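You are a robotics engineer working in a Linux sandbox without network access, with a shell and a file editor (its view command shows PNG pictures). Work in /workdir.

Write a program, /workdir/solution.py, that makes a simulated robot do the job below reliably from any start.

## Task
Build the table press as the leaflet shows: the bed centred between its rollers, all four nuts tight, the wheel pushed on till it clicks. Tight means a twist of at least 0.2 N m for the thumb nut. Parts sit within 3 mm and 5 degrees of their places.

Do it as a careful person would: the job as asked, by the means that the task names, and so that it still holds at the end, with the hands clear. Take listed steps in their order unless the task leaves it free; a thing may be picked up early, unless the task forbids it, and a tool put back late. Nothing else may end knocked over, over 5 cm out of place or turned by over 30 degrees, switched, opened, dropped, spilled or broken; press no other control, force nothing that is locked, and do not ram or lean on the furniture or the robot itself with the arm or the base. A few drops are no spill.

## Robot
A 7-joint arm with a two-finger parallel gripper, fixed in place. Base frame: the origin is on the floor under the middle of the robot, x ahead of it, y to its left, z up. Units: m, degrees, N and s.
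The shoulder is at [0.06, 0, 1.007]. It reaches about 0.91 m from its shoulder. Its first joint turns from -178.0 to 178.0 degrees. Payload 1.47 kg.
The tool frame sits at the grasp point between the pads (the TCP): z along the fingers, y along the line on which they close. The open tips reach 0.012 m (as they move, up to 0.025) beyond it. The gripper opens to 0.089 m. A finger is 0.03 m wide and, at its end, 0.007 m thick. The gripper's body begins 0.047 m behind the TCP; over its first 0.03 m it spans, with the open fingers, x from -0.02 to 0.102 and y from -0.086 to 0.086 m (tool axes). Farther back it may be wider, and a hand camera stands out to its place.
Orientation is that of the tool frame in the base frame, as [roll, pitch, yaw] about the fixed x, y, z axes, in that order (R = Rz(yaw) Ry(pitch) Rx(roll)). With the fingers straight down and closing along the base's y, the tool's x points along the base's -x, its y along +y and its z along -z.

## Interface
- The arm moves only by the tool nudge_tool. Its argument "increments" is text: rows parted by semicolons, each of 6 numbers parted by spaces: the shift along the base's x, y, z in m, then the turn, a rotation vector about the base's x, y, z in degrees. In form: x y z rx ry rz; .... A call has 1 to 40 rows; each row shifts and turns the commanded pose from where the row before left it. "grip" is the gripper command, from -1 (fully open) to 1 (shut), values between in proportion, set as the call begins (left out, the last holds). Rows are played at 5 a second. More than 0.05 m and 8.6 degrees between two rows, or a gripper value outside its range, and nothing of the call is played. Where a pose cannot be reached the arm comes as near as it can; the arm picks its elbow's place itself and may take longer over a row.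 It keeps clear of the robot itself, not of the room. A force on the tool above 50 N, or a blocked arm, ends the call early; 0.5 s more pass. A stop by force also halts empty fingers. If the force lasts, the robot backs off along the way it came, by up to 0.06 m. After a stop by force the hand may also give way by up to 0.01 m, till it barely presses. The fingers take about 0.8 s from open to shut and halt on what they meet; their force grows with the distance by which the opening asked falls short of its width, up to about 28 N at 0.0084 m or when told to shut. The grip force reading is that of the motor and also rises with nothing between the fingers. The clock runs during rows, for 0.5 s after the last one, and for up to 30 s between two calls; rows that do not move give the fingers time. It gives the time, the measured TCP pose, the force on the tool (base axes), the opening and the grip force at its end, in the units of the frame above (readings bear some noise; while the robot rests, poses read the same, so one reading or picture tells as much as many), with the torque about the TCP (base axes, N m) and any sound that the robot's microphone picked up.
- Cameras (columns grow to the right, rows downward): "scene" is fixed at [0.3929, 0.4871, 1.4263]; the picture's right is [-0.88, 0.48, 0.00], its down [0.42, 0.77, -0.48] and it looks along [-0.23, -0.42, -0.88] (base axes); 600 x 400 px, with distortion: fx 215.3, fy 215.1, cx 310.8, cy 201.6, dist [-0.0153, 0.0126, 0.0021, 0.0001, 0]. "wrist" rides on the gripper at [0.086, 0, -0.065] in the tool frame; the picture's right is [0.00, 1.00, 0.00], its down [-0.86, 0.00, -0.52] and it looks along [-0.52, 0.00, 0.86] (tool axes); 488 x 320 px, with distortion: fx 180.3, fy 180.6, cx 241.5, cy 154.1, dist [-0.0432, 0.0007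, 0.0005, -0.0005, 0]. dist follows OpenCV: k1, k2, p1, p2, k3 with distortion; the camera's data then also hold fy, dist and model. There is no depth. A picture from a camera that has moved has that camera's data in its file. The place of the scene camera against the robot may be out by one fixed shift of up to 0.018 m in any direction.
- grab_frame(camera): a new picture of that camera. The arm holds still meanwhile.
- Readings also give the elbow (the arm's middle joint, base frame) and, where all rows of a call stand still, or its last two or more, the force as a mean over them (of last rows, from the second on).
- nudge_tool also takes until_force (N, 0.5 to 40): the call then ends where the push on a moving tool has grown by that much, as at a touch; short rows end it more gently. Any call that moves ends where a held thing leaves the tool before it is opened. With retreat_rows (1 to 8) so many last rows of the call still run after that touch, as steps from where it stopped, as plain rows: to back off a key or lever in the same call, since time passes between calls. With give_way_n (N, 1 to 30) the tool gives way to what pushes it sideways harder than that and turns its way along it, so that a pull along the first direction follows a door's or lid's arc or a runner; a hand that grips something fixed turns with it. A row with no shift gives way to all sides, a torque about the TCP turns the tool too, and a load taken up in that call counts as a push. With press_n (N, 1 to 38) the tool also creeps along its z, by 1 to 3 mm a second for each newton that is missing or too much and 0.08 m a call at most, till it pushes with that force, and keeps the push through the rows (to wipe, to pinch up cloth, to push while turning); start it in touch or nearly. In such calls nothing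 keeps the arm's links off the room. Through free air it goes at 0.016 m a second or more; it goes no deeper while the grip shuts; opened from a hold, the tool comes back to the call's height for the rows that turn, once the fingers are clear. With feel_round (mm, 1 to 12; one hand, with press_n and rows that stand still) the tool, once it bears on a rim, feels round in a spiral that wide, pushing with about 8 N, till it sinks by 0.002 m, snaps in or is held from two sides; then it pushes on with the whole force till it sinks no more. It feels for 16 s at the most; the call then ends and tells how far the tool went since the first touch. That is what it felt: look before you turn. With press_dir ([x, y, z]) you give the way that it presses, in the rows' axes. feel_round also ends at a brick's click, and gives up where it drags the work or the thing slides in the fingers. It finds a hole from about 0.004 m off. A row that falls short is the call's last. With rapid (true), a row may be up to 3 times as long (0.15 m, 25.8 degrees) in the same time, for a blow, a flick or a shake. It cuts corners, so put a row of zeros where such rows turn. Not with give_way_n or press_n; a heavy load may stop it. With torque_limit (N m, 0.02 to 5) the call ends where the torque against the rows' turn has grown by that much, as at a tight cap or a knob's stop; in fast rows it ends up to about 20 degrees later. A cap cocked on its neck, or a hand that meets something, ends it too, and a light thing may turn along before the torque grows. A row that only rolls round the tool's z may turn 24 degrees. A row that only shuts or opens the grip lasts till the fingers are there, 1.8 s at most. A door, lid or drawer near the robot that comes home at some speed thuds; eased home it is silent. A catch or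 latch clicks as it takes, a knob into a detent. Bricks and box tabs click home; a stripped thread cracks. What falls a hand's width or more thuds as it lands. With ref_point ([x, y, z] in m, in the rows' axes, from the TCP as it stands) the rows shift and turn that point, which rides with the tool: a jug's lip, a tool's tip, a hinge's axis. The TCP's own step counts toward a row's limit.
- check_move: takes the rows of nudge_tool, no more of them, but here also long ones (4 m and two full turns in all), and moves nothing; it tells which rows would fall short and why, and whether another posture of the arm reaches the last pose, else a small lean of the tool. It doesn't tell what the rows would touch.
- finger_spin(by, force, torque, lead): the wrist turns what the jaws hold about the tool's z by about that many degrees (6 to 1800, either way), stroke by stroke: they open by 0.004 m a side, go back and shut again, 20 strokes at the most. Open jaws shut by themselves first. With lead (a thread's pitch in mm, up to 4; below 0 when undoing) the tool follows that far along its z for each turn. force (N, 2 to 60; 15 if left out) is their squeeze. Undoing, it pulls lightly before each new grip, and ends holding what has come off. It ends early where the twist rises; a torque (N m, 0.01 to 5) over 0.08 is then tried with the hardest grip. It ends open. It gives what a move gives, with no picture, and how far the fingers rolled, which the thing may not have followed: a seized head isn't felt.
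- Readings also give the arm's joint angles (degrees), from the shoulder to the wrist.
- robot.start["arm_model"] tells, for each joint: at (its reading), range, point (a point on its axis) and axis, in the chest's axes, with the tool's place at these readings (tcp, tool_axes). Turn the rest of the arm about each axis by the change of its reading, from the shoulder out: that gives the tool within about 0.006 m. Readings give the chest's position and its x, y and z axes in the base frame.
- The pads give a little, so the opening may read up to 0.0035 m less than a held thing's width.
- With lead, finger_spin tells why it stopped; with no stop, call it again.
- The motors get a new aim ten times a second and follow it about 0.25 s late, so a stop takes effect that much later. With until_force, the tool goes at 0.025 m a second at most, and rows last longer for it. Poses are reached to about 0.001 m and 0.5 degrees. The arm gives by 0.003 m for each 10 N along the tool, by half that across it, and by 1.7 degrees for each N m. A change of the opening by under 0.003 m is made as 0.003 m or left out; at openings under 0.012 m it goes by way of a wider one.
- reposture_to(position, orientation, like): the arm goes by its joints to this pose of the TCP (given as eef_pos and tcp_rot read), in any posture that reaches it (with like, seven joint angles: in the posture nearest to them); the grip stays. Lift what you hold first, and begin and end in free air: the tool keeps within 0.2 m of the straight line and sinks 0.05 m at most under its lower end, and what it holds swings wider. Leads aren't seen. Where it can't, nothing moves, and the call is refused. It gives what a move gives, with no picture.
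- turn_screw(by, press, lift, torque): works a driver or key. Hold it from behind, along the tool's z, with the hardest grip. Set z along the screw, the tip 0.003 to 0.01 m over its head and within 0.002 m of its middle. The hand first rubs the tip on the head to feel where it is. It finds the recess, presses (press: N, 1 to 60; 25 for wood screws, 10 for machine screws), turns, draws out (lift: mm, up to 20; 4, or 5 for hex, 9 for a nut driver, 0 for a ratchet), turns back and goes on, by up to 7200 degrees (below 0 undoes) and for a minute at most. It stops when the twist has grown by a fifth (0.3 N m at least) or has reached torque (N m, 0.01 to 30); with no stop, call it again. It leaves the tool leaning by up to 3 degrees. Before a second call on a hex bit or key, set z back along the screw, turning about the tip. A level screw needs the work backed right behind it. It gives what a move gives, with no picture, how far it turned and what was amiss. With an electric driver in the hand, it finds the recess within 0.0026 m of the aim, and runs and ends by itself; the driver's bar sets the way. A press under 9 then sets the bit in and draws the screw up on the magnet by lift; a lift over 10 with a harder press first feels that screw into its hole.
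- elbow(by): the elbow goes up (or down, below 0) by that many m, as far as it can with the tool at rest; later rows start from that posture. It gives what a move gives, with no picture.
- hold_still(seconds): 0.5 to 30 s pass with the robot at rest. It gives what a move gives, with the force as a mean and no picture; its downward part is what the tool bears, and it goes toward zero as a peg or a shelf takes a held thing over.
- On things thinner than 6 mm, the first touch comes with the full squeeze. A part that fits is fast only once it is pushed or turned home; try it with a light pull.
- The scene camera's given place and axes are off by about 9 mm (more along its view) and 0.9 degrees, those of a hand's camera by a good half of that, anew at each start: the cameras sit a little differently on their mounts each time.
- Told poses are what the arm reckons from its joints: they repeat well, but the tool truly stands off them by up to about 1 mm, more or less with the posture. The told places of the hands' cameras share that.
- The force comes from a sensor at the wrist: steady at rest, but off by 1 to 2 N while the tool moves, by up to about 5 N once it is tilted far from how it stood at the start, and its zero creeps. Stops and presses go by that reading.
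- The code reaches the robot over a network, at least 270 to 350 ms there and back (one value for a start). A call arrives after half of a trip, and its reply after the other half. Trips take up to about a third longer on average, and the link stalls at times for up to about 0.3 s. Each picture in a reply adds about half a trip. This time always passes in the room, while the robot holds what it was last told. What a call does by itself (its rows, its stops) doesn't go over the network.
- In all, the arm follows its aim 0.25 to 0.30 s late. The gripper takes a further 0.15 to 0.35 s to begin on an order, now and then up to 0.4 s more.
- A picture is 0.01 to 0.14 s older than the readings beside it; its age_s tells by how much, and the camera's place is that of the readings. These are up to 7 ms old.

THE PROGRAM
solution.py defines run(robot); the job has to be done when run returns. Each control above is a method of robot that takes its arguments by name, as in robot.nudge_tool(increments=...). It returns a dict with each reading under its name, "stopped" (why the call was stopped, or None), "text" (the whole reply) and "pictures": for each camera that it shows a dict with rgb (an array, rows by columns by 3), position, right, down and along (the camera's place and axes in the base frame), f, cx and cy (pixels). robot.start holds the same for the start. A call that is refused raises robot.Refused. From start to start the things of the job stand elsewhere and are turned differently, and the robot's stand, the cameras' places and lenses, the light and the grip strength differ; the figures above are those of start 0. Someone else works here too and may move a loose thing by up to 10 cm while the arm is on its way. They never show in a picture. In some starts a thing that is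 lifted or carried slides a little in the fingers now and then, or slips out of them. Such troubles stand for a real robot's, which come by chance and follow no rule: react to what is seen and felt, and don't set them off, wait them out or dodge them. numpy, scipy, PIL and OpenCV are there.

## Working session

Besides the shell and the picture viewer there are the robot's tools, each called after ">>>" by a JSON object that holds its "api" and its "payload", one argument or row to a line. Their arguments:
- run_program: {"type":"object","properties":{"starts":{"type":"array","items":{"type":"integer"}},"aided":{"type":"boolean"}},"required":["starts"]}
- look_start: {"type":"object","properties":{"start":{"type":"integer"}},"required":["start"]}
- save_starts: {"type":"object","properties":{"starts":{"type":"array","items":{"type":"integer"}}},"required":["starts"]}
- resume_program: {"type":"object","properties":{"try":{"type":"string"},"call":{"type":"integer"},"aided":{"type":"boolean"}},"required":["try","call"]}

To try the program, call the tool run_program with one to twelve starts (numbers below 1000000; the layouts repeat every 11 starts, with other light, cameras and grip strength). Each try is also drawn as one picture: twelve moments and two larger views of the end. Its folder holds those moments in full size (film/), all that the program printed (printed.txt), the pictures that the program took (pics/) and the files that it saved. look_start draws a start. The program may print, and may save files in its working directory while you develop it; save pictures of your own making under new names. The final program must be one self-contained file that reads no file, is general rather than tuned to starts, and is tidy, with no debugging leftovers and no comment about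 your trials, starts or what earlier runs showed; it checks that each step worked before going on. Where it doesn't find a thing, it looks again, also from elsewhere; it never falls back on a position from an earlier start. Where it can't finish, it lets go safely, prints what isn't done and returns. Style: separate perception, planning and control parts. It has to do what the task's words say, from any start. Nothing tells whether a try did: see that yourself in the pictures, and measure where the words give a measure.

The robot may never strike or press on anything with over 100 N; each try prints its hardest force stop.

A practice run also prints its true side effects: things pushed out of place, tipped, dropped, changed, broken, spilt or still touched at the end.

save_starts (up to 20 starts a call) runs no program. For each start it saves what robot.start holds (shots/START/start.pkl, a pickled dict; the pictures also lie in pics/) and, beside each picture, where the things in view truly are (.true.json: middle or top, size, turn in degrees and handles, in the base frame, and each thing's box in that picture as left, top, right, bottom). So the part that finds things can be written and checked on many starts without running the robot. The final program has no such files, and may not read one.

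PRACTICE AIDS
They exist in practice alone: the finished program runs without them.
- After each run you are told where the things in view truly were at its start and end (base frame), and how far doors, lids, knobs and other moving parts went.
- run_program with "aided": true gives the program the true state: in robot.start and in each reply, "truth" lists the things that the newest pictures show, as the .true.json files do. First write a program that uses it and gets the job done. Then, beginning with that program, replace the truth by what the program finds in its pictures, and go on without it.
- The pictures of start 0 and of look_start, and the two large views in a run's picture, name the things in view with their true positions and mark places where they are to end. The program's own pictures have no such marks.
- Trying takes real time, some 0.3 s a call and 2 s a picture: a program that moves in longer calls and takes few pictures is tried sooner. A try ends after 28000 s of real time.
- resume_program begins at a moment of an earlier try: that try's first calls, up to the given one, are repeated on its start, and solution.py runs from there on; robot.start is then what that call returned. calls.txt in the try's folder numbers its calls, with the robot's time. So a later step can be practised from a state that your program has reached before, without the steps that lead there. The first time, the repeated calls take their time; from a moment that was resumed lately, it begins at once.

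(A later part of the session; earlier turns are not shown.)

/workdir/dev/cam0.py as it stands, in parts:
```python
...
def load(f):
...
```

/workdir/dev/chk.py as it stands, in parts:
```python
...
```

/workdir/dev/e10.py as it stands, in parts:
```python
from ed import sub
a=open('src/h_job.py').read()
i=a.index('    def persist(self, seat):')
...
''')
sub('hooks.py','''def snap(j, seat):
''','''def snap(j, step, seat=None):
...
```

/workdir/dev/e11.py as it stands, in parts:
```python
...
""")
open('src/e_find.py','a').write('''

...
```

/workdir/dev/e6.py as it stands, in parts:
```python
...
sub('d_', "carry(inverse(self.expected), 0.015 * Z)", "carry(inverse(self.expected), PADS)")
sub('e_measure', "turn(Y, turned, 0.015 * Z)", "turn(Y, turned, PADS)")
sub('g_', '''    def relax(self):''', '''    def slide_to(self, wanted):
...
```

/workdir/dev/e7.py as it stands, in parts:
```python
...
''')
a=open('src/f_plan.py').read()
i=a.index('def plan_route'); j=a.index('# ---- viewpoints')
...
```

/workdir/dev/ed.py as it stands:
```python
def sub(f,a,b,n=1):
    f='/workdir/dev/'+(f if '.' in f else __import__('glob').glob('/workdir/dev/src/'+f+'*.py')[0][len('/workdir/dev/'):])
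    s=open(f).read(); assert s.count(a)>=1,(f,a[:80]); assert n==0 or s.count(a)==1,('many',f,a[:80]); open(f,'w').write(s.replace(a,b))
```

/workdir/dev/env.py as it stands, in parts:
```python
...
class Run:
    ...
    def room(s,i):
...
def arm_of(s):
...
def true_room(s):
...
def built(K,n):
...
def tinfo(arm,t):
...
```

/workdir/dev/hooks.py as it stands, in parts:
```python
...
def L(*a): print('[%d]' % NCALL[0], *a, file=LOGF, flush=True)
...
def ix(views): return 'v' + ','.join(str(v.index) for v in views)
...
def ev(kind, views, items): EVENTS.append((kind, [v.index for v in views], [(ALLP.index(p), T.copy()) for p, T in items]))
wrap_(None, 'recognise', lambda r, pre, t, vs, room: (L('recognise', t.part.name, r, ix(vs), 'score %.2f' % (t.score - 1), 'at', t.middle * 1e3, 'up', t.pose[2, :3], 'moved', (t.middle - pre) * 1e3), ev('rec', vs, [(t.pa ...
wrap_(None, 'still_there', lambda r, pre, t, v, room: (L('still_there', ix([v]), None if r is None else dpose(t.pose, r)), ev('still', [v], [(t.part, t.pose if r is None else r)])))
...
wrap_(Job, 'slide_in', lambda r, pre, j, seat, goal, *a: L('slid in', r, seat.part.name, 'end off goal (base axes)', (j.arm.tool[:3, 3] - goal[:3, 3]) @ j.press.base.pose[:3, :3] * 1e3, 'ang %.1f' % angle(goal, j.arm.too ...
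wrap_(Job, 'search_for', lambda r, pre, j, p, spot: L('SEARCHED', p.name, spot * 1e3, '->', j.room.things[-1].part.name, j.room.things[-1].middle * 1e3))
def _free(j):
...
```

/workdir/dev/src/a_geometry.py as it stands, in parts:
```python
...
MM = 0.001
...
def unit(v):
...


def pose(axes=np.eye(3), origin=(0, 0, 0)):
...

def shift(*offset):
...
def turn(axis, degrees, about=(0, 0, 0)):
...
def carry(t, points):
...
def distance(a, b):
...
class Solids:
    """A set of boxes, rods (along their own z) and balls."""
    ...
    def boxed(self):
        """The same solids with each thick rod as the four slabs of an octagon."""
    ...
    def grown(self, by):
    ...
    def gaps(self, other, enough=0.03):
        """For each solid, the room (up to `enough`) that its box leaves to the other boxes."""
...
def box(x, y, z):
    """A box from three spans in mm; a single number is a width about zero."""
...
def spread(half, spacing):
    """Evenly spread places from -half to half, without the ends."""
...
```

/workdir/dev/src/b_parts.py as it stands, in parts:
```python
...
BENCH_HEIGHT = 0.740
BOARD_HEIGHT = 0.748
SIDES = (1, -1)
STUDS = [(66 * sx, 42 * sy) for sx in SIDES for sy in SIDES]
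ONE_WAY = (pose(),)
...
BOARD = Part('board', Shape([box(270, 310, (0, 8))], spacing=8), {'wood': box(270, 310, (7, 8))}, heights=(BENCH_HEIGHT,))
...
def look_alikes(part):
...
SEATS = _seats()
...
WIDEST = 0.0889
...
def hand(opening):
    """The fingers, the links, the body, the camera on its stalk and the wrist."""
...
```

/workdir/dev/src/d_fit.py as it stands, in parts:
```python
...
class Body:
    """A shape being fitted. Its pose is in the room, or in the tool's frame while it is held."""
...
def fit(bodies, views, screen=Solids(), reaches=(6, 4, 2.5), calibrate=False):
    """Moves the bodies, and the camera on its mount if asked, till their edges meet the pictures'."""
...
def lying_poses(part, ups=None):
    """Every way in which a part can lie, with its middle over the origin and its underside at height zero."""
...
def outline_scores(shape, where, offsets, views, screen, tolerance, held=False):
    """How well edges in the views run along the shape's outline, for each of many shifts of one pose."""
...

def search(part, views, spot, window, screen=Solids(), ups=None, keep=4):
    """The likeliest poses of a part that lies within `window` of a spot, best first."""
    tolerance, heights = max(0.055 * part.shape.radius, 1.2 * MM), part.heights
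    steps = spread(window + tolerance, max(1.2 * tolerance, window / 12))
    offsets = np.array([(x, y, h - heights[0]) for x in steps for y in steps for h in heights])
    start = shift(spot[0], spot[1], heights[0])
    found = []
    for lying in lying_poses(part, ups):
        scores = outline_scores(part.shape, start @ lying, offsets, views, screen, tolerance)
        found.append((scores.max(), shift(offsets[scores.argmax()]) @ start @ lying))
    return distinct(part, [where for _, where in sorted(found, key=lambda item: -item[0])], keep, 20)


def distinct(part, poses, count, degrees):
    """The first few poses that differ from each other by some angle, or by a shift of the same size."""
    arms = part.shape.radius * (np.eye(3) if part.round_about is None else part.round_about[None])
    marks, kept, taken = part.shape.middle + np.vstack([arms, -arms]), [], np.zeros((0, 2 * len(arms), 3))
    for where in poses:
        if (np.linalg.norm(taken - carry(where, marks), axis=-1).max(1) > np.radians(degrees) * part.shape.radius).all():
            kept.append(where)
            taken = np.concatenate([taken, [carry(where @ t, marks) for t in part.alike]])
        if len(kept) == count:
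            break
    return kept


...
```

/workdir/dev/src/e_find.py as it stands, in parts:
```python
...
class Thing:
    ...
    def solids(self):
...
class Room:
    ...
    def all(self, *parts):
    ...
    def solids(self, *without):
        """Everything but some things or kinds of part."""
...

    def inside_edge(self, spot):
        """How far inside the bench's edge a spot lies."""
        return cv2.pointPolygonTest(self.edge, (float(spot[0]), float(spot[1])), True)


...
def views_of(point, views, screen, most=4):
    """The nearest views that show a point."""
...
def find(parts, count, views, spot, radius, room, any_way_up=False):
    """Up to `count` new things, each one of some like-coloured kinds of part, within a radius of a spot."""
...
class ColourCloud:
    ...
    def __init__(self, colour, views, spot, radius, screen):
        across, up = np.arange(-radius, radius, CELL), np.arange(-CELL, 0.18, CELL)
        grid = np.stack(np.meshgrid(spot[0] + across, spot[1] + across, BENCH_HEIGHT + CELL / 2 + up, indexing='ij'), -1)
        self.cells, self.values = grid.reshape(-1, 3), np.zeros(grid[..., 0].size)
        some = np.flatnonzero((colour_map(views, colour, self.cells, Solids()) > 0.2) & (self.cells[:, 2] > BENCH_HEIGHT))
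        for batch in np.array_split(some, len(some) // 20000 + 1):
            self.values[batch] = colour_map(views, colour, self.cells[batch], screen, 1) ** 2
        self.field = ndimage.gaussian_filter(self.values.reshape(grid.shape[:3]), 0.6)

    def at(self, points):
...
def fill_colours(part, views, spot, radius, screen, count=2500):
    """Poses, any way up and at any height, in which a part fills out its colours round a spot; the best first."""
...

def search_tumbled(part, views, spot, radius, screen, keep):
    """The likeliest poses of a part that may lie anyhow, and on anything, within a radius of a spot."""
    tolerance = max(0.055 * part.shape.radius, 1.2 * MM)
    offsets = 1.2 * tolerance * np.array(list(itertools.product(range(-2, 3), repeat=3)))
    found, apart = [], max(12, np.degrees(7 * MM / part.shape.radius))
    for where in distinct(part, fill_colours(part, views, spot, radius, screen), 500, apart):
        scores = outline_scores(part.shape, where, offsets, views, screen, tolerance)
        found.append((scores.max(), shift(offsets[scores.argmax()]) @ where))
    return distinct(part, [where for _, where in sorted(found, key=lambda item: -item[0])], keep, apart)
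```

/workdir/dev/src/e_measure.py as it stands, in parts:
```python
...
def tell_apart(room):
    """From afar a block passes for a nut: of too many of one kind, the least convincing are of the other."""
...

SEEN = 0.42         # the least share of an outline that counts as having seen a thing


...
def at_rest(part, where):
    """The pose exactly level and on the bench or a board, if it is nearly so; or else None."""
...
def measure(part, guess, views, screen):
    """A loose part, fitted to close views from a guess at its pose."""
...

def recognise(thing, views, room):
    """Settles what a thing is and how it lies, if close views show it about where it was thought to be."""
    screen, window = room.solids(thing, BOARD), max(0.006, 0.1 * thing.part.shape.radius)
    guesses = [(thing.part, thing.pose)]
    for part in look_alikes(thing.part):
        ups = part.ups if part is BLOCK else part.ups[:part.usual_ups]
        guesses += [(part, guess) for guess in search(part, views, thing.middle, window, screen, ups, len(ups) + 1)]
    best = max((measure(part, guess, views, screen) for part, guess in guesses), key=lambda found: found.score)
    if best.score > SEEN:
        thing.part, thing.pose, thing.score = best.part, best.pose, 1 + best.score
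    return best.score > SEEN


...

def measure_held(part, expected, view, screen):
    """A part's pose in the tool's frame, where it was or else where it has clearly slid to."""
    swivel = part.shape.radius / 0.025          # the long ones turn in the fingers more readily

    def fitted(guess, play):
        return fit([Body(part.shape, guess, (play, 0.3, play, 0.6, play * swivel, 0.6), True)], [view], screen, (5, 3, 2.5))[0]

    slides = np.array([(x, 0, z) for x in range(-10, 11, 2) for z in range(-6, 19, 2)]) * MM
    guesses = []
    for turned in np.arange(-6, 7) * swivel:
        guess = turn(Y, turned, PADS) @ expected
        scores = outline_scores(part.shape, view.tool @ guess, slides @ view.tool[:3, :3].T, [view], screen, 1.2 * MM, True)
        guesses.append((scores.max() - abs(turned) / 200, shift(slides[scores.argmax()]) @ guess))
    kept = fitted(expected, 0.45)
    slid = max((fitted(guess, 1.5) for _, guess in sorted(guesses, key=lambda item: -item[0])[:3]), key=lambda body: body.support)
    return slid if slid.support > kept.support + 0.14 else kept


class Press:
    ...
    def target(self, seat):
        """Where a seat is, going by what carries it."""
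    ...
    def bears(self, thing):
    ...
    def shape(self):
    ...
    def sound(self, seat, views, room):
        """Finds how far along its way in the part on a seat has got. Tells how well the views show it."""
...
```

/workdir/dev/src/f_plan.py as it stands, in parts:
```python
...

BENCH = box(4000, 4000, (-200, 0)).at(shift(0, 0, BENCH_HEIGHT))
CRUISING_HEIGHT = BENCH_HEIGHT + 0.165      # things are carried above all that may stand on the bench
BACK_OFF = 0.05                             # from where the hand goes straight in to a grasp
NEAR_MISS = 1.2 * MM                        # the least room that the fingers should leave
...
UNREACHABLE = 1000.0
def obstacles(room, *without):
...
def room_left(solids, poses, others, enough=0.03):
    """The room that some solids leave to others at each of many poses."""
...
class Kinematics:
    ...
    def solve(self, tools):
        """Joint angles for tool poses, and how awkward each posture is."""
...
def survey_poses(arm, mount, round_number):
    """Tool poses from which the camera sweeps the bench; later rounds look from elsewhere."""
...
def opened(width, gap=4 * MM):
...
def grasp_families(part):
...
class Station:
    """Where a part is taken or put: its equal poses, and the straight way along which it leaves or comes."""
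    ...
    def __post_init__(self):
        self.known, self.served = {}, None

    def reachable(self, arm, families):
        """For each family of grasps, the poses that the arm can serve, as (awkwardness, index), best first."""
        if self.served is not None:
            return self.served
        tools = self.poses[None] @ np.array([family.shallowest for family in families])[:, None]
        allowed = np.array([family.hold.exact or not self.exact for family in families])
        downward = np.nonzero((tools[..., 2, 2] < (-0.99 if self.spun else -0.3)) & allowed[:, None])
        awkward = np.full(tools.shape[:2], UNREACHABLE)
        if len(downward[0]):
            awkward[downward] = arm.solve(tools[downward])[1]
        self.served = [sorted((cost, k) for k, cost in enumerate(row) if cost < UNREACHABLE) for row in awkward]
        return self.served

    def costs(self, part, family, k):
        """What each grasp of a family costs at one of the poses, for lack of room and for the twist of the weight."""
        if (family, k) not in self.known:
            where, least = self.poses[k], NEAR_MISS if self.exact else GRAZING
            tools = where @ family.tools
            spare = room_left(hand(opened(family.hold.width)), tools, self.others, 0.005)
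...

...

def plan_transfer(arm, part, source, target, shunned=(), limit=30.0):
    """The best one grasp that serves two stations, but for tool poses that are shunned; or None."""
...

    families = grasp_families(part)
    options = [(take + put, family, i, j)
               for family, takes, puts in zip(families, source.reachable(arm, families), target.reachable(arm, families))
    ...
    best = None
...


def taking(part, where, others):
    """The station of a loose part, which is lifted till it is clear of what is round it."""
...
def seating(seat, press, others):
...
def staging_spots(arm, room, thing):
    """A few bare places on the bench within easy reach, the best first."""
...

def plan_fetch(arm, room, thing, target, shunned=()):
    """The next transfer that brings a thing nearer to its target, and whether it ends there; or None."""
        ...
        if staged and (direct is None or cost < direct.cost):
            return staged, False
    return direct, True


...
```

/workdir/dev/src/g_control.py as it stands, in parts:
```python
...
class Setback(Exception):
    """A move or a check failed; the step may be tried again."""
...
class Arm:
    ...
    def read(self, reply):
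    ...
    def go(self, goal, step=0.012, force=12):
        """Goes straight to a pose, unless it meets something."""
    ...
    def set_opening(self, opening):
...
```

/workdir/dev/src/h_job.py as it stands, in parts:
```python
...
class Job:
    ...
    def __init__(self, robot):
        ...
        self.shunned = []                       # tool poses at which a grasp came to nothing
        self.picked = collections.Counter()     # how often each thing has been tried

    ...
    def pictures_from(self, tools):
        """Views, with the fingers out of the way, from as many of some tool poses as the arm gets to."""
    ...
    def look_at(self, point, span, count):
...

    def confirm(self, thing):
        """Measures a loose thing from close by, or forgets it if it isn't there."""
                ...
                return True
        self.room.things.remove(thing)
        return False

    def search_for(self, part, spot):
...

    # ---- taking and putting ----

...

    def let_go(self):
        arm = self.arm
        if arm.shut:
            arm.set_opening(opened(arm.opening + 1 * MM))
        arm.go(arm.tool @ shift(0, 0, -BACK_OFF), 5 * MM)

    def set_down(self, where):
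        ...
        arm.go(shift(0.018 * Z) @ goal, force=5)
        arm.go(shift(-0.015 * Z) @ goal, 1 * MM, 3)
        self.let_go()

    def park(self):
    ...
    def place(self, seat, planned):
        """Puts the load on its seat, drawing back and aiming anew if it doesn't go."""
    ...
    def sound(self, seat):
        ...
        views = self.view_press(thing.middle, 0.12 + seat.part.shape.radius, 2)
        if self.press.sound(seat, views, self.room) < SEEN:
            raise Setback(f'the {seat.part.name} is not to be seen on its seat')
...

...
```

```bash
cd /workdir/dev; cat /workdir/runs/0{19,22}_*/log.txt | grep -E 'refine .* v[0-9]+,' | sed -E 's/.*refine (.*) v[0-9].*sup ([-0-9.]+).*/\2 \1/' | python3 -c "
import sys,collections,numpy as np
d=collections.defaultdict(list)
for l in sys.stdin:
    s,n=l.strip().split(' ',1); d[n].append(float(s))
for n,v in d.items(): print(n,len(v),np.percentile(v,[0,10,50,100]).round(2))
"; cat /workdir/runs/0{19,22}_*/log.txt | grep -E ' held ' | sed -E 's/.*sup ([-0-9.]+).*/\1/' | sort -n | awk '{a[NR]=$1} END{print "held",NR,a[1],a[2],a[3],a[int(NR/10)],a[int(NR/2)]}'; cat /workdir/runs/0{19,22}_*/log.txt | grep -E 'calibrate sup' | awk '{print $4}' | sort -n | tr '\n' ' '
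cat > e13.py <<'EOF'
from ed import sub
a=open('src/d_fit.py').read()
i=a.index('def search(part'); j=a.index('def distinct(')
a=a[:i]+'''def fineness(part):
    """How far an edge may be off and still count in a search."""
    return max(0.055 * part.shape.radius, 1.2 * MM)


def best_outlined(part, poses, offsets, views, screen, keep):
    """Those few of some poses, each shifted by the best of some offsets, that the views' edges speak for most."""
    scores = [outline_scores(part.shape, where, offsets, views, screen, fineness(part)) for where in poses]
    order = sorted(range(len(poses)), key=lambda k: -scores[k].max())
    return distinct(part, (shift(offsets[scores[k].argmax()]) @ poses[k] for k in order), keep, 20)


def search(part, views, spot, window, screen, ups, keep):
    """The likeliest poses of a part that lies level on the bench or a board, within `window` of a spot."""
    steps = spread(window + fineness(part), max(1.2 * fineness(part), window / 12))
    offsets = np.array([(x, y, h - part.heights[0]) for x in steps for y in steps for h in part.heights])
    poses = [shift(spot[0], spot[1], part.heights[0]) @ lying for lying in lying_poses(part, ups)]
    return best_outlined(part, poses, offsets, views, screen, keep)


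'''+a[j:]
open('src/d_fit.py','w').write(a)
a=open('src/e_find.py').read()
i=a.index('def search_tumbled')
a=a[:i]+'''def search_tumbled(part, views, spot, radius, screen, keep):
    """The likeliest poses of a part that may lie anyhow, and on anything, within a radius of a spot."""
    offsets = 1.2 * fineness(part) * np.array(list(itertools.product(range(-2, 3), repeat=3)))
    poses = distinct(part, fill_colours(part, views, spot, radius, screen), 500, max(12, np.degrees(7 * MM / part.shape.radius)))
    return best_outlined(part, poses, offsets, views, screen, keep)


def search_level(part, views, middle, screen):
    """The likeliest poses of a part that lies level, at whatever height, with its middle near a point."""
    offsets = 1.2 * fineness(part) * np.array(list(itertools.product(range(-4, 5), repeat=3)))
    poses = [shift(middle - carry(lying, part.shape.middle)) @ lying for lying in lying_poses(part)]
    return best_outlined(part, poses, offsets, views, screen, len(part.ups) + 2)
'''
open('src/e_find.py','w').write(a)
a=open('src/e_measure.py').read()
i=a.index('def recognise'); j=a.index('def measure_held')
a=a[:i]+'''def recognise(thing, views, room, fallen=False):
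    """Settles what a thing is and how it lies, if close views show it about where it was thought to be."""
    screen, solid, radius = room.solids(thing, BOARD), BENCH + room.solids(thing).boxed(), thing.part.shape.radius
    found = []

    def weigh(part, guesses, odds=1.0):
        for guess in guesses:
            seen = measure(part, guess, views, screen)
            sunk = seen.solids.boxed().gaps(solid).min() < -4 * MM
            found.append((seen.score * odds * (0.7 if sunk else 1), seen))
        return max(found, key=lambda pair: pair[0])[1]

    best = weigh(thing.part, [thing.pose])
    for part in look_alikes(thing.part):
        ups = part.ups if fallen else part.ups[:part.usual_ups]
        best = weigh(part, search(part, views, thing.middle, max(0.008, 0.3 * radius), screen, ups, len(ups) + 1))
    if fallen or best.score < CLEARLY:
        for part in look_alikes(thing.part):
            tumbled = search_tumbled(part, views, thing.middle, 0.01 + 0.6 * radius, screen, 6)
            if tumbled:
                weigh(part, tumbled, 0.85)
                best = weigh(part, search_level(part, views, carry(tumbled[0], part.shape.middle), screen), 0.95)
    if best.score > FAINTLY:
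        thing.part, thing.pose, thing.score = best.part, best.pose, 1 + best.score
    return best.score > FAINTLY


def still_there(thing, view, room):
    """The thing's pose as one more view shows it, or None if it has gone from there."""
    body, = fit([Body(thing.part.shape, thing.pose, (0.5, 0.5, 0.5, 0.3, 0.3, 0.5))], [view], room.solids(thing, BOARD), (3, 2.5))
    return body.pose if body.support > min(SEEN, 0.7 * (thing.score - 1)) or body.count < 15 else None


'''+a[j:]
open('src/e_measure.py','w').write(a)
sub('e_measure','''SEEN = 0.42         # the least share of an outline that counts as having seen a thing
''','''FAINTLY, SEEN, CLEARLY = 0.3, 0.42, 0.48        # shares of an outline that count as having seen a thing
''')
sub('f_','''BENCH = box(4000, 4000, (-200, 0)).at(shift(0, 0, BENCH_HEIGHT))
''','')
sub('b_','''BOARD_HEIGHT = 0.748
''','''BOARD_HEIGHT = 0.748
BENCH = box(4000, 4000, (-200, 0)).at(shift(0, 0, BENCH_HEIGHT))
''')
sub('h_','if self.press.sound(seat, views, self.room) < SEEN:','if self.press.sound(seat, views, self.room) < FAINTLY:')
EOF
python3 e13.py; python3 chk.py
```

```text
side frame 52 [0.67 0.73 0.78 0.84]
bare roller 24 [0.62 0.63 0.64 0.78]
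bed 30 [0.68 0.7  0.77 0.82]
felted roller 24 [0.57 0.59 0.66 0.77]
bearing block 44 [0.54 0.59 0.66 0.76]
bridge bar 40 [0.57 0.64 0.7  0.77]
star wheel 16 [0.66 0.66 0.7  0.76]
thumb nut 24 [0.75 0.77 0.81 0.89]
held 403 [400] [51] [592] 0.54 0.69
0.58 0.60 0.61 0.61 0.61 0.61 0.61 0.62 0.62 0.62 0.63 0.63 0.63 0.64 0.64 0.64 0.65 0.65 0.66 0.67 0.67 0.67 0.67 0.69 0.69 0.70 0.71 0.72 
```

```bash
cd /workdir/dev; cat > e14.py <<'EOF'
from ed import sub
sub('h_','if self.press.sound(seat, views, self.room) < FAINTLY:','if self.press.sound(seat, views, self.room) < SEEN:')
sub('e_measure','''            sunk = seen.solids.boxed().gaps(solid).min() < -4 * MM
''','''            seen.score *= not room.holds_twin(seen, thing)
            sunk = seen.solids.boxed().gaps(solid).min() < -4 * MM
''')
sub('e_find','''    def inside_edge(self, spot):
''','''    def holds_twin(self, thing, *without):
        """Whether something of a thing's looks is already known to be in its very place."""
        return any(np.linalg.norm(other.middle - thing.middle) < min(0.6 * thing.part.shape.radius, 0.014)
                   for other in self.all(*look_alikes(thing.part)) if other not in without)

    def inside_edge(self, spot):
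''')
sub('e_find','self.cells[batch], screen, 1) ** 2','self.cells[batch], screen.grown(1.5 * MM), 1) ** 2')
sub('e_measure','''def recognise(thing''','''def sightings(part, views, spot, radius, room):
    """Things that might be a part that has been moved or has fallen, within a radius of a spot; the likeliest first."""
    things, screen = find(look_alikes(part), 2, views, spot, radius, room, any_way_up=True), room.solids(BOARD)
    near = views_of(spot + 0.05 * Z, views, Solids(), 7)
    for guess in search_tumbled(part, near, spot, min(radius, 0.22), screen, 10):
        things.append(measure(part, guess, near, screen))
    return sorted((thing for thing in things if thing.score > 0.15 and not room.holds_twin(thing)), key=lambda thing: -thing.score)


def recognise(thing''')
a=open('src/h_job.py').read()
i=a.index('    def confirm(self'); j=a.index('    # ---- taking and putting')
a=a[:i]+'''    def confirm(self, thing, fallen):
        """Measures a loose thing from close by, or forgets it if it isn't there."""
        with contextlib.suppress(Setback):
            if recognise(thing, self.look_at(thing.middle, 0.09 + 1.2 * thing.part.shape.radius, 3 + fallen), self.room, fallen):
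                tell_apart(self.room)
                return True
        self.forget(thing)
        return False

    def forget(self, thing):
        self.room.things.remove(thing)
        self.last_seen.setdefault(thing.part, thing.middle)

    def search_for(self, part):
        """Finds a part that has been moved or has fallen, round where it last was and then all over the bench."""
        arm, room = self.arm, self.room
        spot, views, refuted = np.r_[self.last_seen.get(part, self.press.base.middle)[:2], BENCH_HEIGHT], [], []
        for sweep, radius in enumerate((0.16, 0.45, 1.2, 1.2)):
            views += self.pictures_from(survey_poses(arm.model, arm.mount, sweep - 1)) if sweep else self.look_at(spot, 0.28, 5)
            for thing in sightings(part, views, spot, radius, room):
                if len(refuted) < 3 * sweep + 3 and all(np.linalg.norm(thing.middle - place) > 0.02 for place in refuted):
                    refuted.append(thing.middle)
                    room.things.append(thing)
                    if self.confirm(thing, True):
                        self.last_seen.pop(part, None)
                        return thing
        raise Setback(f'the {part.name} is not to be found')

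    def choose(self, part, thing=None):
        """A loose part of a kind, freshly measured: the one given, or one that lies on the press, or the least tried."""
        def rank(other):
            return other is not thing, not self.press.bears(other), self.picked[other], distance(other.pose, self.press.base.pose)

        for _ in range(6):
            thing = min((other for other in self.room.all(part) if other not in self.press.things), key=rank, default=None)
            if thing is None or not self.confirm(thing, self.picked[thing] > 0):
                thing = self.search_for(part)
            if thing.part is part:
                return thing
        raise Setback(f'no {part.name} is to be seen')

'''+a[j:]
open('src/h_job.py','w').write(a)
sub('h_','''        self.room.things.remove(thing)
        self.search_for(thing.part, thing.middle)
''','''        self.forget(thing)
        self.search_for(thing.part)
''')
sub('h_','''        self.picked = collections.Counter()''','''        self.last_seen = {}                     # for each kind of part, where one has gone missing
        self.picked = collections.Counter()''')
sub('h_','''    def let_go(self):
        arm = self.arm
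        if arm.shut:
            arm.set_opening(opened(arm.opening + 1 * MM))
''','''    def let_go(self, wide=False):
        """Opens the fingers a little, or as far as there is room, and draws them back."""
        arm = self.arm
        if arm.shut:
            opening = opened(arm.opening + 1 * MM)
            while wide and opening < WIDEST and room_left(hand(opened(opening)), arm.tool, obstacles(self.room))[0] > NEAR_MISS:
                opening = opened(opening)
            arm.set_opening(opening)
''')
sub('h_','''        arm.go(shift(-0.015 * Z) @ goal, 1 * MM, 3)
        self.let_go()
''','''        arm.go(shift(-0.015 * Z) @ goal, 1 * MM, 3)
        self.let_go(wide=at_rest(arm.load.thing.part, where) is None)
''')
sub('f_','''        self.known, self.served = {}, None
''','''        self.known, self.served = {}, {}
''')
a=open('src/f_plan.py').read()
i=a.index('        if self.served is not None:'); j=a.index('    def costs(self')
a=a[:i]+'''        new = [family for family in families if family not in self.served]
        if new:
            tools = self.poses[None] @ np.array([family.shallowest for family in new])[:, None]
            allowed = np.array([family.hold.exact or not self.exact for family in new])
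            downward = np.nonzero((tools[..., 2, 2] < (-0.99 if self.spun else -0.3)) & allowed[:, None])
            awkward = np.full(tools.shape[:2], UNREACHABLE)
            if len(downward[0]):
                awkward[downward] = arm.solve(tools[downward])[1]
            for family, row in zip(new, awkward):
                self.served[family] = sorted((cost, k) for k, cost in enumerate(row) if cost < UNREACHABLE)
        return [self.served[family] for family in families]

'''+a[j:]
open('src/f_plan.py','w').write(a)
sub('f_','''def plan_transfer(arm, part, source, target, shunned=(), limit=30.0):''','''def plan_transfer(arm, part, source, target, shunned=(), families=None, limit=30.0):''')
sub('f_','''    families = grasp_families(part)
    options =''','''    families = grasp_families(part) if families is None else families
    options =''')
sub('f_','''def plan_fetch(arm''','''def plan_tumble(arm, room, thing, shunned=()):
    """The transfer that leaves a part on a bare place as nearly upright as can be, to fall the rest of the way; or None."""
    part, others = thing.part, obstacles(room, thing)
    source, families = taking(part, thing.pose, others), grasp_families(part)
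    families = [family for family, takes in zip(families, source.reachable(arm, families))
                if any(source.costs(part, family, k).min() < UNREACHABLE for _, k in takes)]
    for spot, limit, tilt in itertools.product(staging_spots(arm, room, thing)[:2], (16, 30), range(0, 181, 15)):
        ups = [carry(turn(Z, azimuth) @ turn(X, tilt), Z) for azimuth in range(0, 360, 45 if tilt % 180 else 360)]
        poses = np.array([shift(*spot, BENCH_HEIGHT) @ lying for lying in lying_poses(part, ups)[::4]])
        poses = poses[room_left(part.shape.solids, poses, room.solids(thing)) > 5 * MM]
        transfer = plan_transfer(arm, part, source, Station(poses, 0.03 * Z, others), shunned, families, limit)
        if transfer:
            return transfer
    return None


def plan_fetch(arm''')
sub('f_','''            return staged, False
    return direct, True
''','''            return staged, False
    return (direct, True) if direct else (plan_tumble(arm, room, thing, shunned), False)
''')
sub('hooks.py',"lambda r, pre, t, vs, room: (L('recognise'","lambda r, pre, t, vs, room, *a: (L('recognise'")
sub('hooks.py',"lambda r, pre, j, p, spot: L('SEARCHED', p.name, spot * 1e3, '->', j.room.things[-1].part.name, j.room.things[-1].middle * 1e3))","lambda r, pre, j, p: L('SEARCHED', p.name, '->', r.part.name, r.middle * 1e3, 'up', r.pose[2, :3], 'score %.2f' % (r.score - 1)))\nwrap_(None, 'sightings', lambda r, pre, p, vs, spot, rad, room: L('sightings', ix(vs[-5:]), spot * 1e3, rad, ' | '.join('%.2f %s' % (t.score, (t.middle * 1e3).round().astype(int)) for t in r[:5])))")
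EOF
python3 e14.py; python3 chk.py; cat > t27.py <<'EOF'
exec(open('/workdir/dev/env.py').read())
s=0; m,K=true_room(s); arm=arm_of(s); rng=np.random.default_rng(int(sys.argv[1]))
def tilt(a,az=0): return carry(turn(Z,az)@turn(X,a),Z)
cases={'f':[(1,X),(1,unit([-1,0,-0.2])),(1,Y),(1,-Z)],'b':[(3,-Z)],'r':[(7,-Z),(7,tilt(164)),(7,X)],'n':[(9,-Z),(9,X)],'w':[(13,-Z),(13,tilt(135))],'k':[(5,-Z),(5,X),(5,Y)]}
for key in sys.argv[2]:
  for k,up in cases[key]:
    m,K=true_room(s); P=built(K,k); seat=SEATS[k]; x=[t for t in K.all(seat.part) if t not in P.things][0]
    x.pose=shift(0.30,0.25,0.74)@turn(Z,rng.uniform(0,360))@lying_poses(x.part,[up])[0] if key!='b' else shift(0.2,0.55,0.748)@lying_poses(x.part,[up])[0]
    print(seat.part.name,up.round(2))
    for _ in range(4):
        t0=time.time(); tr,fin=plan_fetch(arm,K,x,seating(seat,P,obstacles(K,x)))
        print('    ',tinfo(arm,tr),fin,tr and tr.target[2,:3].round(2),'%.0fs'%(time.time()-t0),flush=True)
        if fin or not tr: break
        x.pose=tr.target
        if at_rest(x.part,x.pose) is None: break
EOF
(timeout 560 python3 t27.py 0 fwb > /tmp/a.txt 2>&1 & timeout 560 python3 t27.py 0 rnk > /tmp/b.txt 2>&1; wait); cat /tmp/a.txt /tmp/b.txt
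```

```text
side frame [1. 0. 0.]
     c8.3 w46 [ 4 31 42] lean 30/60 j4 124/79 j5 -3/-58 j6 65/80 j7 -4/134 False [0. 0. 1.] 4s
     c0.4 w16 [ 0  0 58] lean 0/0 j4 82/99 j5 0/0 j6 57/52 j7 -5/-37 True [ 0. -0.  1.] 0s
side frame [-0.98  0.   -0.2 ]
     c8.9 w46 [-4 31 42] lean 41/60 j4 126/61 j5 -22/51 j6 70/92 j7 -18/-132 False [0. 0. 1.] 2s
     c0.4 w16 [ 0  0 58] lean 0/0 j4 82/99 j5 0/0 j6 57/52 j7 -5/-37 True [ 0. -0.  1.] 0s
side frame [0. 1. 0.]
     c4.9 w16 [  0 -11  76] lean 45/45 j4 158/78 j5 68/-47 j6 50/72 j7 32/122 False [0. 0. 1.] 4s
     c0.4 w16 [ 0  0 58] lean 0/0 j4 84/99 j5 -0/0 j6 56/52 j7 85/-37 True [ 0. -0.  1.] 0s
side frame [-0. -0. -1.]
     c4.6 w16 [  0 -11  13] lean 45/45 j4 120/74 j5 -24/-46 j6 81/74 j7 -22/125 False [0. 1. 0.] 68s
     c5.0 w16 [  0 -11  76] lean 45/45 j4 58/78 j5 41/-47 j6 85/72 j7 54/122 False [0. 0. 1.] 2s
     c0.4 w16 [ 0  0 58] lean 0/0 j4 84/99 j5 -0/0 j6 56/52 j7 85/-37 True [ 0. -0.  1.] 0s
star wheel [-0. -0. -1.]
     c5.6 w28 [  0 -11   3] lean 45/60 j4 129/67 j5 -33/-57 j6 69/83 j7 -24/131 False [0.   0.97 0.26] 6s
star wheel [ 0.   -0.71 -0.71]
     c6.8 w28 [ 0 12 -3] lean 23/52 j4 136/71 j5 -5/-52 j6 57/77 j7 -7/129 False [ 0.   -0.87  0.5 ] 2s
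bed [-0. -0. -1.]
     NONE False None 3s
bridge bar [-0. -0. -1.]
     c7.2 w16 [  0 -21   7] lean 60/60 j4 127/71 j5 46/-56 j6 76/85 j7 -160/-50 False [ 0.   -0.87  0.5 ] 5s
bridge bar [ 0.   -0.28 -0.96]
     c9.7 w16 [  0 -23   8] lean 59/60 j4 165/98 j5 -99/72 j6 57/65 j7 169/46 False [ 0.   -0.71  0.71] 3s
bridge bar [1. 0. 0.]
     c1.2 w26 [ 5  0 13] lean 0/0 j4 155/87 j5 0/0 j6 23/49 j7 -59/-5 False [-1. -0.  0.] 11s
     c7.9 w15 [ 8  0 11] lean 60/30 j4 71/124 j5 -58/-42 j6 81/47 j7 133/-73 True [ 0. -0.  1.] 1s
thumb nut [-0. -0. -1.]
     c15.1 w26 [-5  0 -1] lean 60/30 j4 119/98 j5 38/-38 j6 81/53 j7 -161/-58 False [1. 0. 0.] 36s
     c5.2 w26 [-4  0 14] lean 30/60 j4 91/66 j5 33/-49 j6 61/91 j7 53/138 False [0. 0. 1.] 3s
     c0.8 w26 [0 0 4] lean 0/0 j4 102/86 j5 0/0 j6 43/62 j7 -51/-34 True [-0. -0.  1.] 1s
thumb nut [1. 0. 0.]
     c5.2 w26 [-4  0 14] lean 30/60 j4 136/66 j5 -29/-49 j6 53/91 j7 -29/138 False [0. 0. 1.] 3s
     c0.8 w26 [0 0 4] lean 0/0 j4 102/86 j5 0/0 j6 43/62 j7 -51/-34 True [-0. -0.  1.] 1s
bearing block [-0. -0. -1.]
     c4.4 w22 [ 3  0 10] lean 38/52 j4 137/77 j5 38/47 j6 56/81 j7 28/-137 False [1. 0. 0.] 48s
     c3.9 w22 [-1  0 15] lean 37/52 j4 96/77 j5 -45/47 j6 59/81 j7 -52/-137 False [0. 0. 1.] 7s
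     c0.6 w23 [ 0  0 11] lean 0/0 j4 102/116 j5 0/0 j6 44/49 j7 -6/-25 True [-0.  0.  1.] 1s
bearing block [1. 0. 0.]
     c0.8 w22 [-4  0 14] lean 0/0 j4 154/102 j5 0/-0 j6 25/43 j7 8/84 False [1. 0. 0.] 33s
     c3.9 w22 [-3  0 13] lean 52/38 j4 77/87 j5 47/38 j6 81/67 j7 -137/49 False [0. 0. 1.] 7s
     c0.6 w23 [ 0  0 11] lean 0/0 j4 102/116 j5 0/0 j6 44/49 j7 -6/-25 True [-0.  0.  1.] 1s
bearing block [0. 1. 0.]
     c4.9 w23 [ 0 -1 14] lean 37/52 j4 158/77 j5 -82/47 j6 35/81 j7 -35/-137 False [0. 0. 1.] 7s
     c0.6 w23 [ 0  0 11] lean 0/0 j4 102/116 j5 0/0 j6 44/49 j7 -96/-25 True [-0.  0.  1.] 1s
```

```bash
cd /workdir/dev && ls && wc -l src/* hooks.py && cat build.sh && cat hooks.py
```

```text
build.sh
cam0.py
cfg.json
chk.py
col.pkl
col0.py
crop.py
dbg.py
e1.py
e10.py
e11.py
e12.py
e13.py
e14.py
e2.py
e3.py
e4.py
e5.py
e6.py
e7.py
e8.py
e9.py
ed.py
env.py
ex1.py
ex2.py
hooks.py
ims.py
kin0.py
lab0.pkl
lab1.pkl
lab10.pkl
lab2.pkl
lab3.pkl
lab4.pkl
lab5.pkl
lab6.pkl
lab7.pkl
lab8.pkl
lab9.pkl
label.py
lg.sh
lib0.py
meas.pkl
measure.py
mkviews.py
room0.pkl
room1.pkl
room10.pkl
room2.pkl
room3.pkl
room4.pkl
room5.pkl
room6.pkl
room7.pkl
room8.pkl
room9.pkl
shapes_fit.py
sheet.py
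src
t1.py
t10.py
t11.py
t12.py
t13.py
t14.py
t15.py
t16.py
t17.py
t18.py
t19.py
t2.py
t20.py
t21.py
t22.py
t23.py
t24.py
t25.py
t26.py
t27.py
t3.py
t4.py
t5.py
t6.py
t7.py
t8.py
t9.py
views.py
x1.py
x2.py
   304 src/a_geometry.py
   198 src/b_parts.py
   145 src/c_camera.py
   198 src/d_fit.py
   219 src/e_find.py
   213 src/e_measure.py
   483 src/f_plan.py
   197 src/g_control.py
   426 src/h_job.py
   103 hooks.py
  2486 total
#!/bin/bash
# build.sh [extra files]: concatenates the sources (and dev extras) into solution.py
cd /workdir/dev; cat src/*.py "$@" > /workdir/solution.py; python3 -m py_compile /workdir/solution.py && wc -l /workdir/solution.py


# ---- DEV HOOKS ----
import pickle, time, traceback, json, os
np.set_printoptions(precision=2, suppress=True, linewidth=200)
CFG = json.load(open('/workdir/dev/cfg.json'))
LOGF = open('log.txt', 'w'); NCALL = [0]; VIEWS = []; T0 = time.time(); JOB = [None]; CPU0 = time.process_time()
ALLP = [LEAFLET, BASE, BOARD, BED, FRAME, WHEEL, FELTED_ROLLER, BARE_ROLLER, BAR, NUT, BLOCK]
def L(*a): print('[%d]' % NCALL[0], *a, file=LOGF, flush=True)
def dpose(a, b):
    return np.r_[(b[:3, 3] - a[:3, 3]) @ a[:3, :3] * 1e3, np.degrees(rotation_vector(a[:3, :3].T @ b[:3, :3]))].round(2)
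class Spy:
    def __init__(s, r): s.r, s.start, s.Refused = r, r.start, r.Refused
    def __getattr__(s, n):
        def f(**k):
            out = getattr(s.r, n)(**k); NCALL[0] += 1
            if n != 'grab_frame':
                rows = k.get('increments', '').count(';') + 1
                extra = [l for l in out['text'].split('\n') if not l.startswith(('time', 'eef_pos', 'tcp_rot', 'wrist_force', 'moment', 'gripper_', 'joint', 'elbow', 'chest'))]
                L('  .', n[:5], rows, {a: (round(b, 3) if isinstance(b, float) else b) for a, b in k.items() if a not in ('increments', 'position', 'orientation', 'like')}, 't%.0f' % out['time'],
                  (np.array(out['eef_pos']) * 1e3).round(1), 'F', np.array(out['wrist_force']), 'M', np.array(out['moment']), 'w%.1f' % (out['gripper_width'] * 1e3), 'j3 %.0f j7 %.0f' % (out['joint angles'][2], out['joint angles'][6]), ' | '.join(extra))
            return out
        return f
def wrap_(owner, name, after=None, before=None):
    g = globals(); f = getattr(owner, name) if owner else g[name]
    def w(*a, **k):
        pre = before(*a, **k) if before else None
        r = f(*a, **k)
        if after: after(r, pre, *a, **k)
        return r
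    setattr(owner, name, w) if owner else g.__setitem__(name, w)
def things_(room): return [(ALLP.index(t.part), t.pose.copy(), t.score) for t in room.things]
def onpic(v, pre, arm):
    v.index = len(VIEWS); j = JOB[0]
    VIEWS.append(dict(call=NCALL[0], pos=arm.tool[:3, 3].copy(), opening=arm.opening, load=arm.load and (ALLP.index(arm.load.thing.part), arm.load.pose.copy()),
                      mount=(arm.mount.told, arm.mount.place.copy(), arm.mount.neutral), things=j.room and things_(j.room)))
wrap_(Arm, 'picture', onpic)
def ix(views): return 'v' + ','.join(str(v.index) for v in views)
EVENTS = []
def ev(kind, views, items): EVENTS.append((kind, [v.index for v in views], [(ALLP.index(p), T.copy()) for p, T in items]))
wrap_(None, 'recognise', lambda r, pre, t, vs, room, *a: (L('recognise', t.part.name, r, ix(vs), 'score %.2f' % (t.score - 1), 'at', t.middle * 1e3, 'up', t.pose[2, :3], 'moved', (t.middle - pre) * 1e3), ev('rec', vs, [(t.part, t.pose)])), lambda t, *a: t.middle)
wrap_(None, 'still_there', lambda r, pre, t, v, room: (L('still_there', ix([v]), None if r is None else dpose(t.pose, r)), ev('still', [v], [(t.part, t.pose if r is None else r)])))
wrap_(None, 'measure_held', lambda r, pre, p, e, v, scr: (L('held', ix([v]), 'sup %.2f n %d' % (r.support, r.count), 'SLID' if r.play[0] > 1 else '', 'd', (carry(r.pose, p.shape.middle) - carry(e, p.shape.middle)) * 1e3, np.degrees(rotation_vector(r.pose[:3, :3] @ e[:3, :3].T))), ev('held', [v], [(p, v.tool @ r.pose)])))
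wrap_(Press, 'follow', lambda r, pre, p, vs, room: (L('follow', ix(vs), r, dpose(pre, p.base.pose), 'z %.1f' % (p.base.pose[2, 3] * 1e3)), ev('follow', vs, [(t.part, t.pose) for t in p.things])), lambda p, *a: p.base.pose.copy())
def rel_(p, seat): return (carry(inverse(p.base.pose), p.fitted[seat].middle) - carry(seat.place, seat.part.shape.middle)) * 1e3
wrap_(Press, 'refine', lambda r, pre, p, seat, vs, room, play: (L('refine', seat.part.name, ix(vs), 'sup %.2f' % r, 'off', pre, '->', rel_(p, seat), 'ang %.1f' % p.misfit(seat)[2]), ev('refine', vs, [(seat.part, p.fitted[seat].pose)])), lambda p, seat, *a: rel_(p, seat))
wrap_(None, 'calibrate', lambda r, pre, b, vs, s: L('calibrate', 'sup %.2f' % r, ix(vs), dpose(vs[0].mount.told, vs[0].mount.place), b.pose[:3, 3] * 1e3, heading(b.pose[:3, 0])))
wrap_(None, 'take_stock', lambda r, pre, room, vs: L('stock', r, ' | '.join('%s %.2f %s' % (t.part.name.split()[-1], t.score, (t.middle[:2] * 1e3).round().astype(int)) for t in room.things)))
def onplan(r, pre, arm, room, thing, *a):
    t, final = r
    L('plan', thing.part.name, 'final' if final else 'STAGED', t and 'cost %.1f w%.0f tip %s lean %.0f/%.0f' % (t.cost, t.hold.width * 1e3, (carry(t.grasp, [0, 0, tip_reach(t.hold.width)]) * 1e3).round(), *[angle_of((T @ t.grasp)[:3, 2], -Z) for T in (t.source, t.target)]), '%.1fs' % (time.time() - pre))
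wrap_(None, 'plan_fetch', onplan, lambda *a: time.time())
wrap_(Arm, 'feel_for_gap', lambda r, pre, arm, way, sh: L('FELT', r, 'after', (NCALL[0] - pre[1]) // 2, 'taps; shift in tool', dpose(pre[0], arm.tool)[:3]), lambda arm, *a: (arm.tool, NCALL[0]))
wrap_(Arm, 'give_way', before=lambda *a: L('BINDS'))
wrap_(Job, 'slide_in', lambda r, pre, j, seat, goal, *a: L('slid in', r, seat.part.name, 'end off goal (base axes)', (j.arm.tool[:3, 3] - goal[:3, 3]) @ j.press.base.pose[:3, :3] * 1e3, 'ang %.1f' % angle(goal, j.arm.tool)))
wrap_(Job, 'search_for', lambda r, pre, j, p: L('SEARCHED', p.name, '->', r.part.name, r.middle * 1e3, 'up', r.pose[2, :3], 'score %.2f' % (r.score - 1)))
wrap_(None, 'sightings', lambda r, pre, p, vs, spot, rad, room: L('sightings', ix(vs[-5:]), spot * 1e3, rad, ' | '.join('%.2f %s' % (t.score, (t.middle * 1e3).round().astype(int)) for t in r[:5])))
def _free(j):
    e = __import__('sys').exc_info()[1]
    if not isinstance(e, Setback): L('Error', traceback.format_exc())
wrap_(Job, 'free_hand', before=_free)
_si = Setback.__init__
def _init(self, *a): L('SETBACK', *a); _si(self, *a)
Setback.__init__ = _init
class Halt(BaseException): pass
class Skip(BaseException): pass
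def snap(j, step, seat=None):
    if seat is None: return L('=== ' + step.__name__)
    k = SEATS.index(seat); L('=== seat', k, seat.part.name, 'real %.0fs cpu %.0fs' % (time.time() - T0, time.process_time() - CPU0))
    if j.arm.load is None and not os.path.exists('state%d.pkl' % k):
        m, K = j.arm.mount, j.arm.model
        pickle.dump(dict(call=NCALL[0], mount=vars(m), model=vars(K), room=(j.room.cells, j.room.bare, j.room.edge), things=things_(j.room),
                         fitted={SEATS.index(s): j.room.things.index(t) for s, t in j.press.fitted.items()}), open('state%d.pkl' % k, 'wb'))
    if k >= CFG.get('stop', 99): raise Halt()
    if CFG.get('skipnuts') and seat.part is NUT: raise Skip()
wrap_(Job, 'persist', before=snap)
wrap_(Job, 'fit_part', lambda r, pre, j, seat: L('SEATED', seat.part.name, rel_(j.press, seat).round(1), 'ang %.1f' % j.press.misfit(seat)[2]))
wrap_(Job, 'centre_bed', before=lambda j, t: L('NOTE bed', rel_(j.press, BED_SEAT).round(1)))
wrap_(None, 'plan_elbow_room', lambda r, pre, a, room, p, *x: r and L('NOTE drag', dpose(p.base.pose, r[-1])))
wrap_(Press, 'find_again', lambda r, pre, p, vs, room: L('NOTE find_again', r, ix(vs), dpose(pre, p.base.pose)), lambda p, *a: p.base.pose.copy())
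def restore(robot, f):
    s = pickle.load(open(f, 'rb')); NCALL[0] = s['call']
    a = Arm.__new__(Arm); a.robot, a.load, a.dropped, a.clicked, a.shut = robot, None, None, False, False
    a.model = Kinematics.__new__(Kinematics); vars(a.model).update(s['model']); a.mount = Mount(np.eye(4)); vars(a.mount).update(s['mount'])
    a.read(robot.start if 'eef_pos' in robot.start else robot.hold_still(seconds=0.5))
    keep = Arm.__init__; Arm.__init__ = lambda self, r: vars(self).update(vars(a)); j = Job(robot); Arm.__init__ = keep
    j.room = Room.__new__(Room); j.room.cells, j.room.bare, j.room.edge = s['room']; j.room.things = [Thing(ALLP[k], T, c) for k, T, c in s['things']]
    j.press = Press(j.room.all(BASE)[0]); j.press.fitted = {SEATS[k]: j.room.things[i] for k, i in s['fitted'].items()}; j.done = list(j.press.fitted)
    return j
def run(robot):
    robot = Spy(robot)
    j = JOB[0] = restore(robot, CFG['resume']) if CFG.get('resume') else Job(robot)
    try:
        if CFG.get('exec'): exec(open(CFG['exec']).read(), dict(globals(), j=j, arm=j.arm, robot=robot))
        else:
            try: j.build()
            except Skip: j.done = SEATS[:13]; j.build()
            print('BUILT')
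    except Halt: pass
    except Exception as e:
        L('Error', traceback.format_exc()); print('EXC', repr(e)[:200])
    L('end real %.0fs cpu %.0fs' % (time.time() - T0, time.process_time() - CPU0))
    pickle.dump((VIEWS, EVENTS), open('views.pkl', 'wb'))
```

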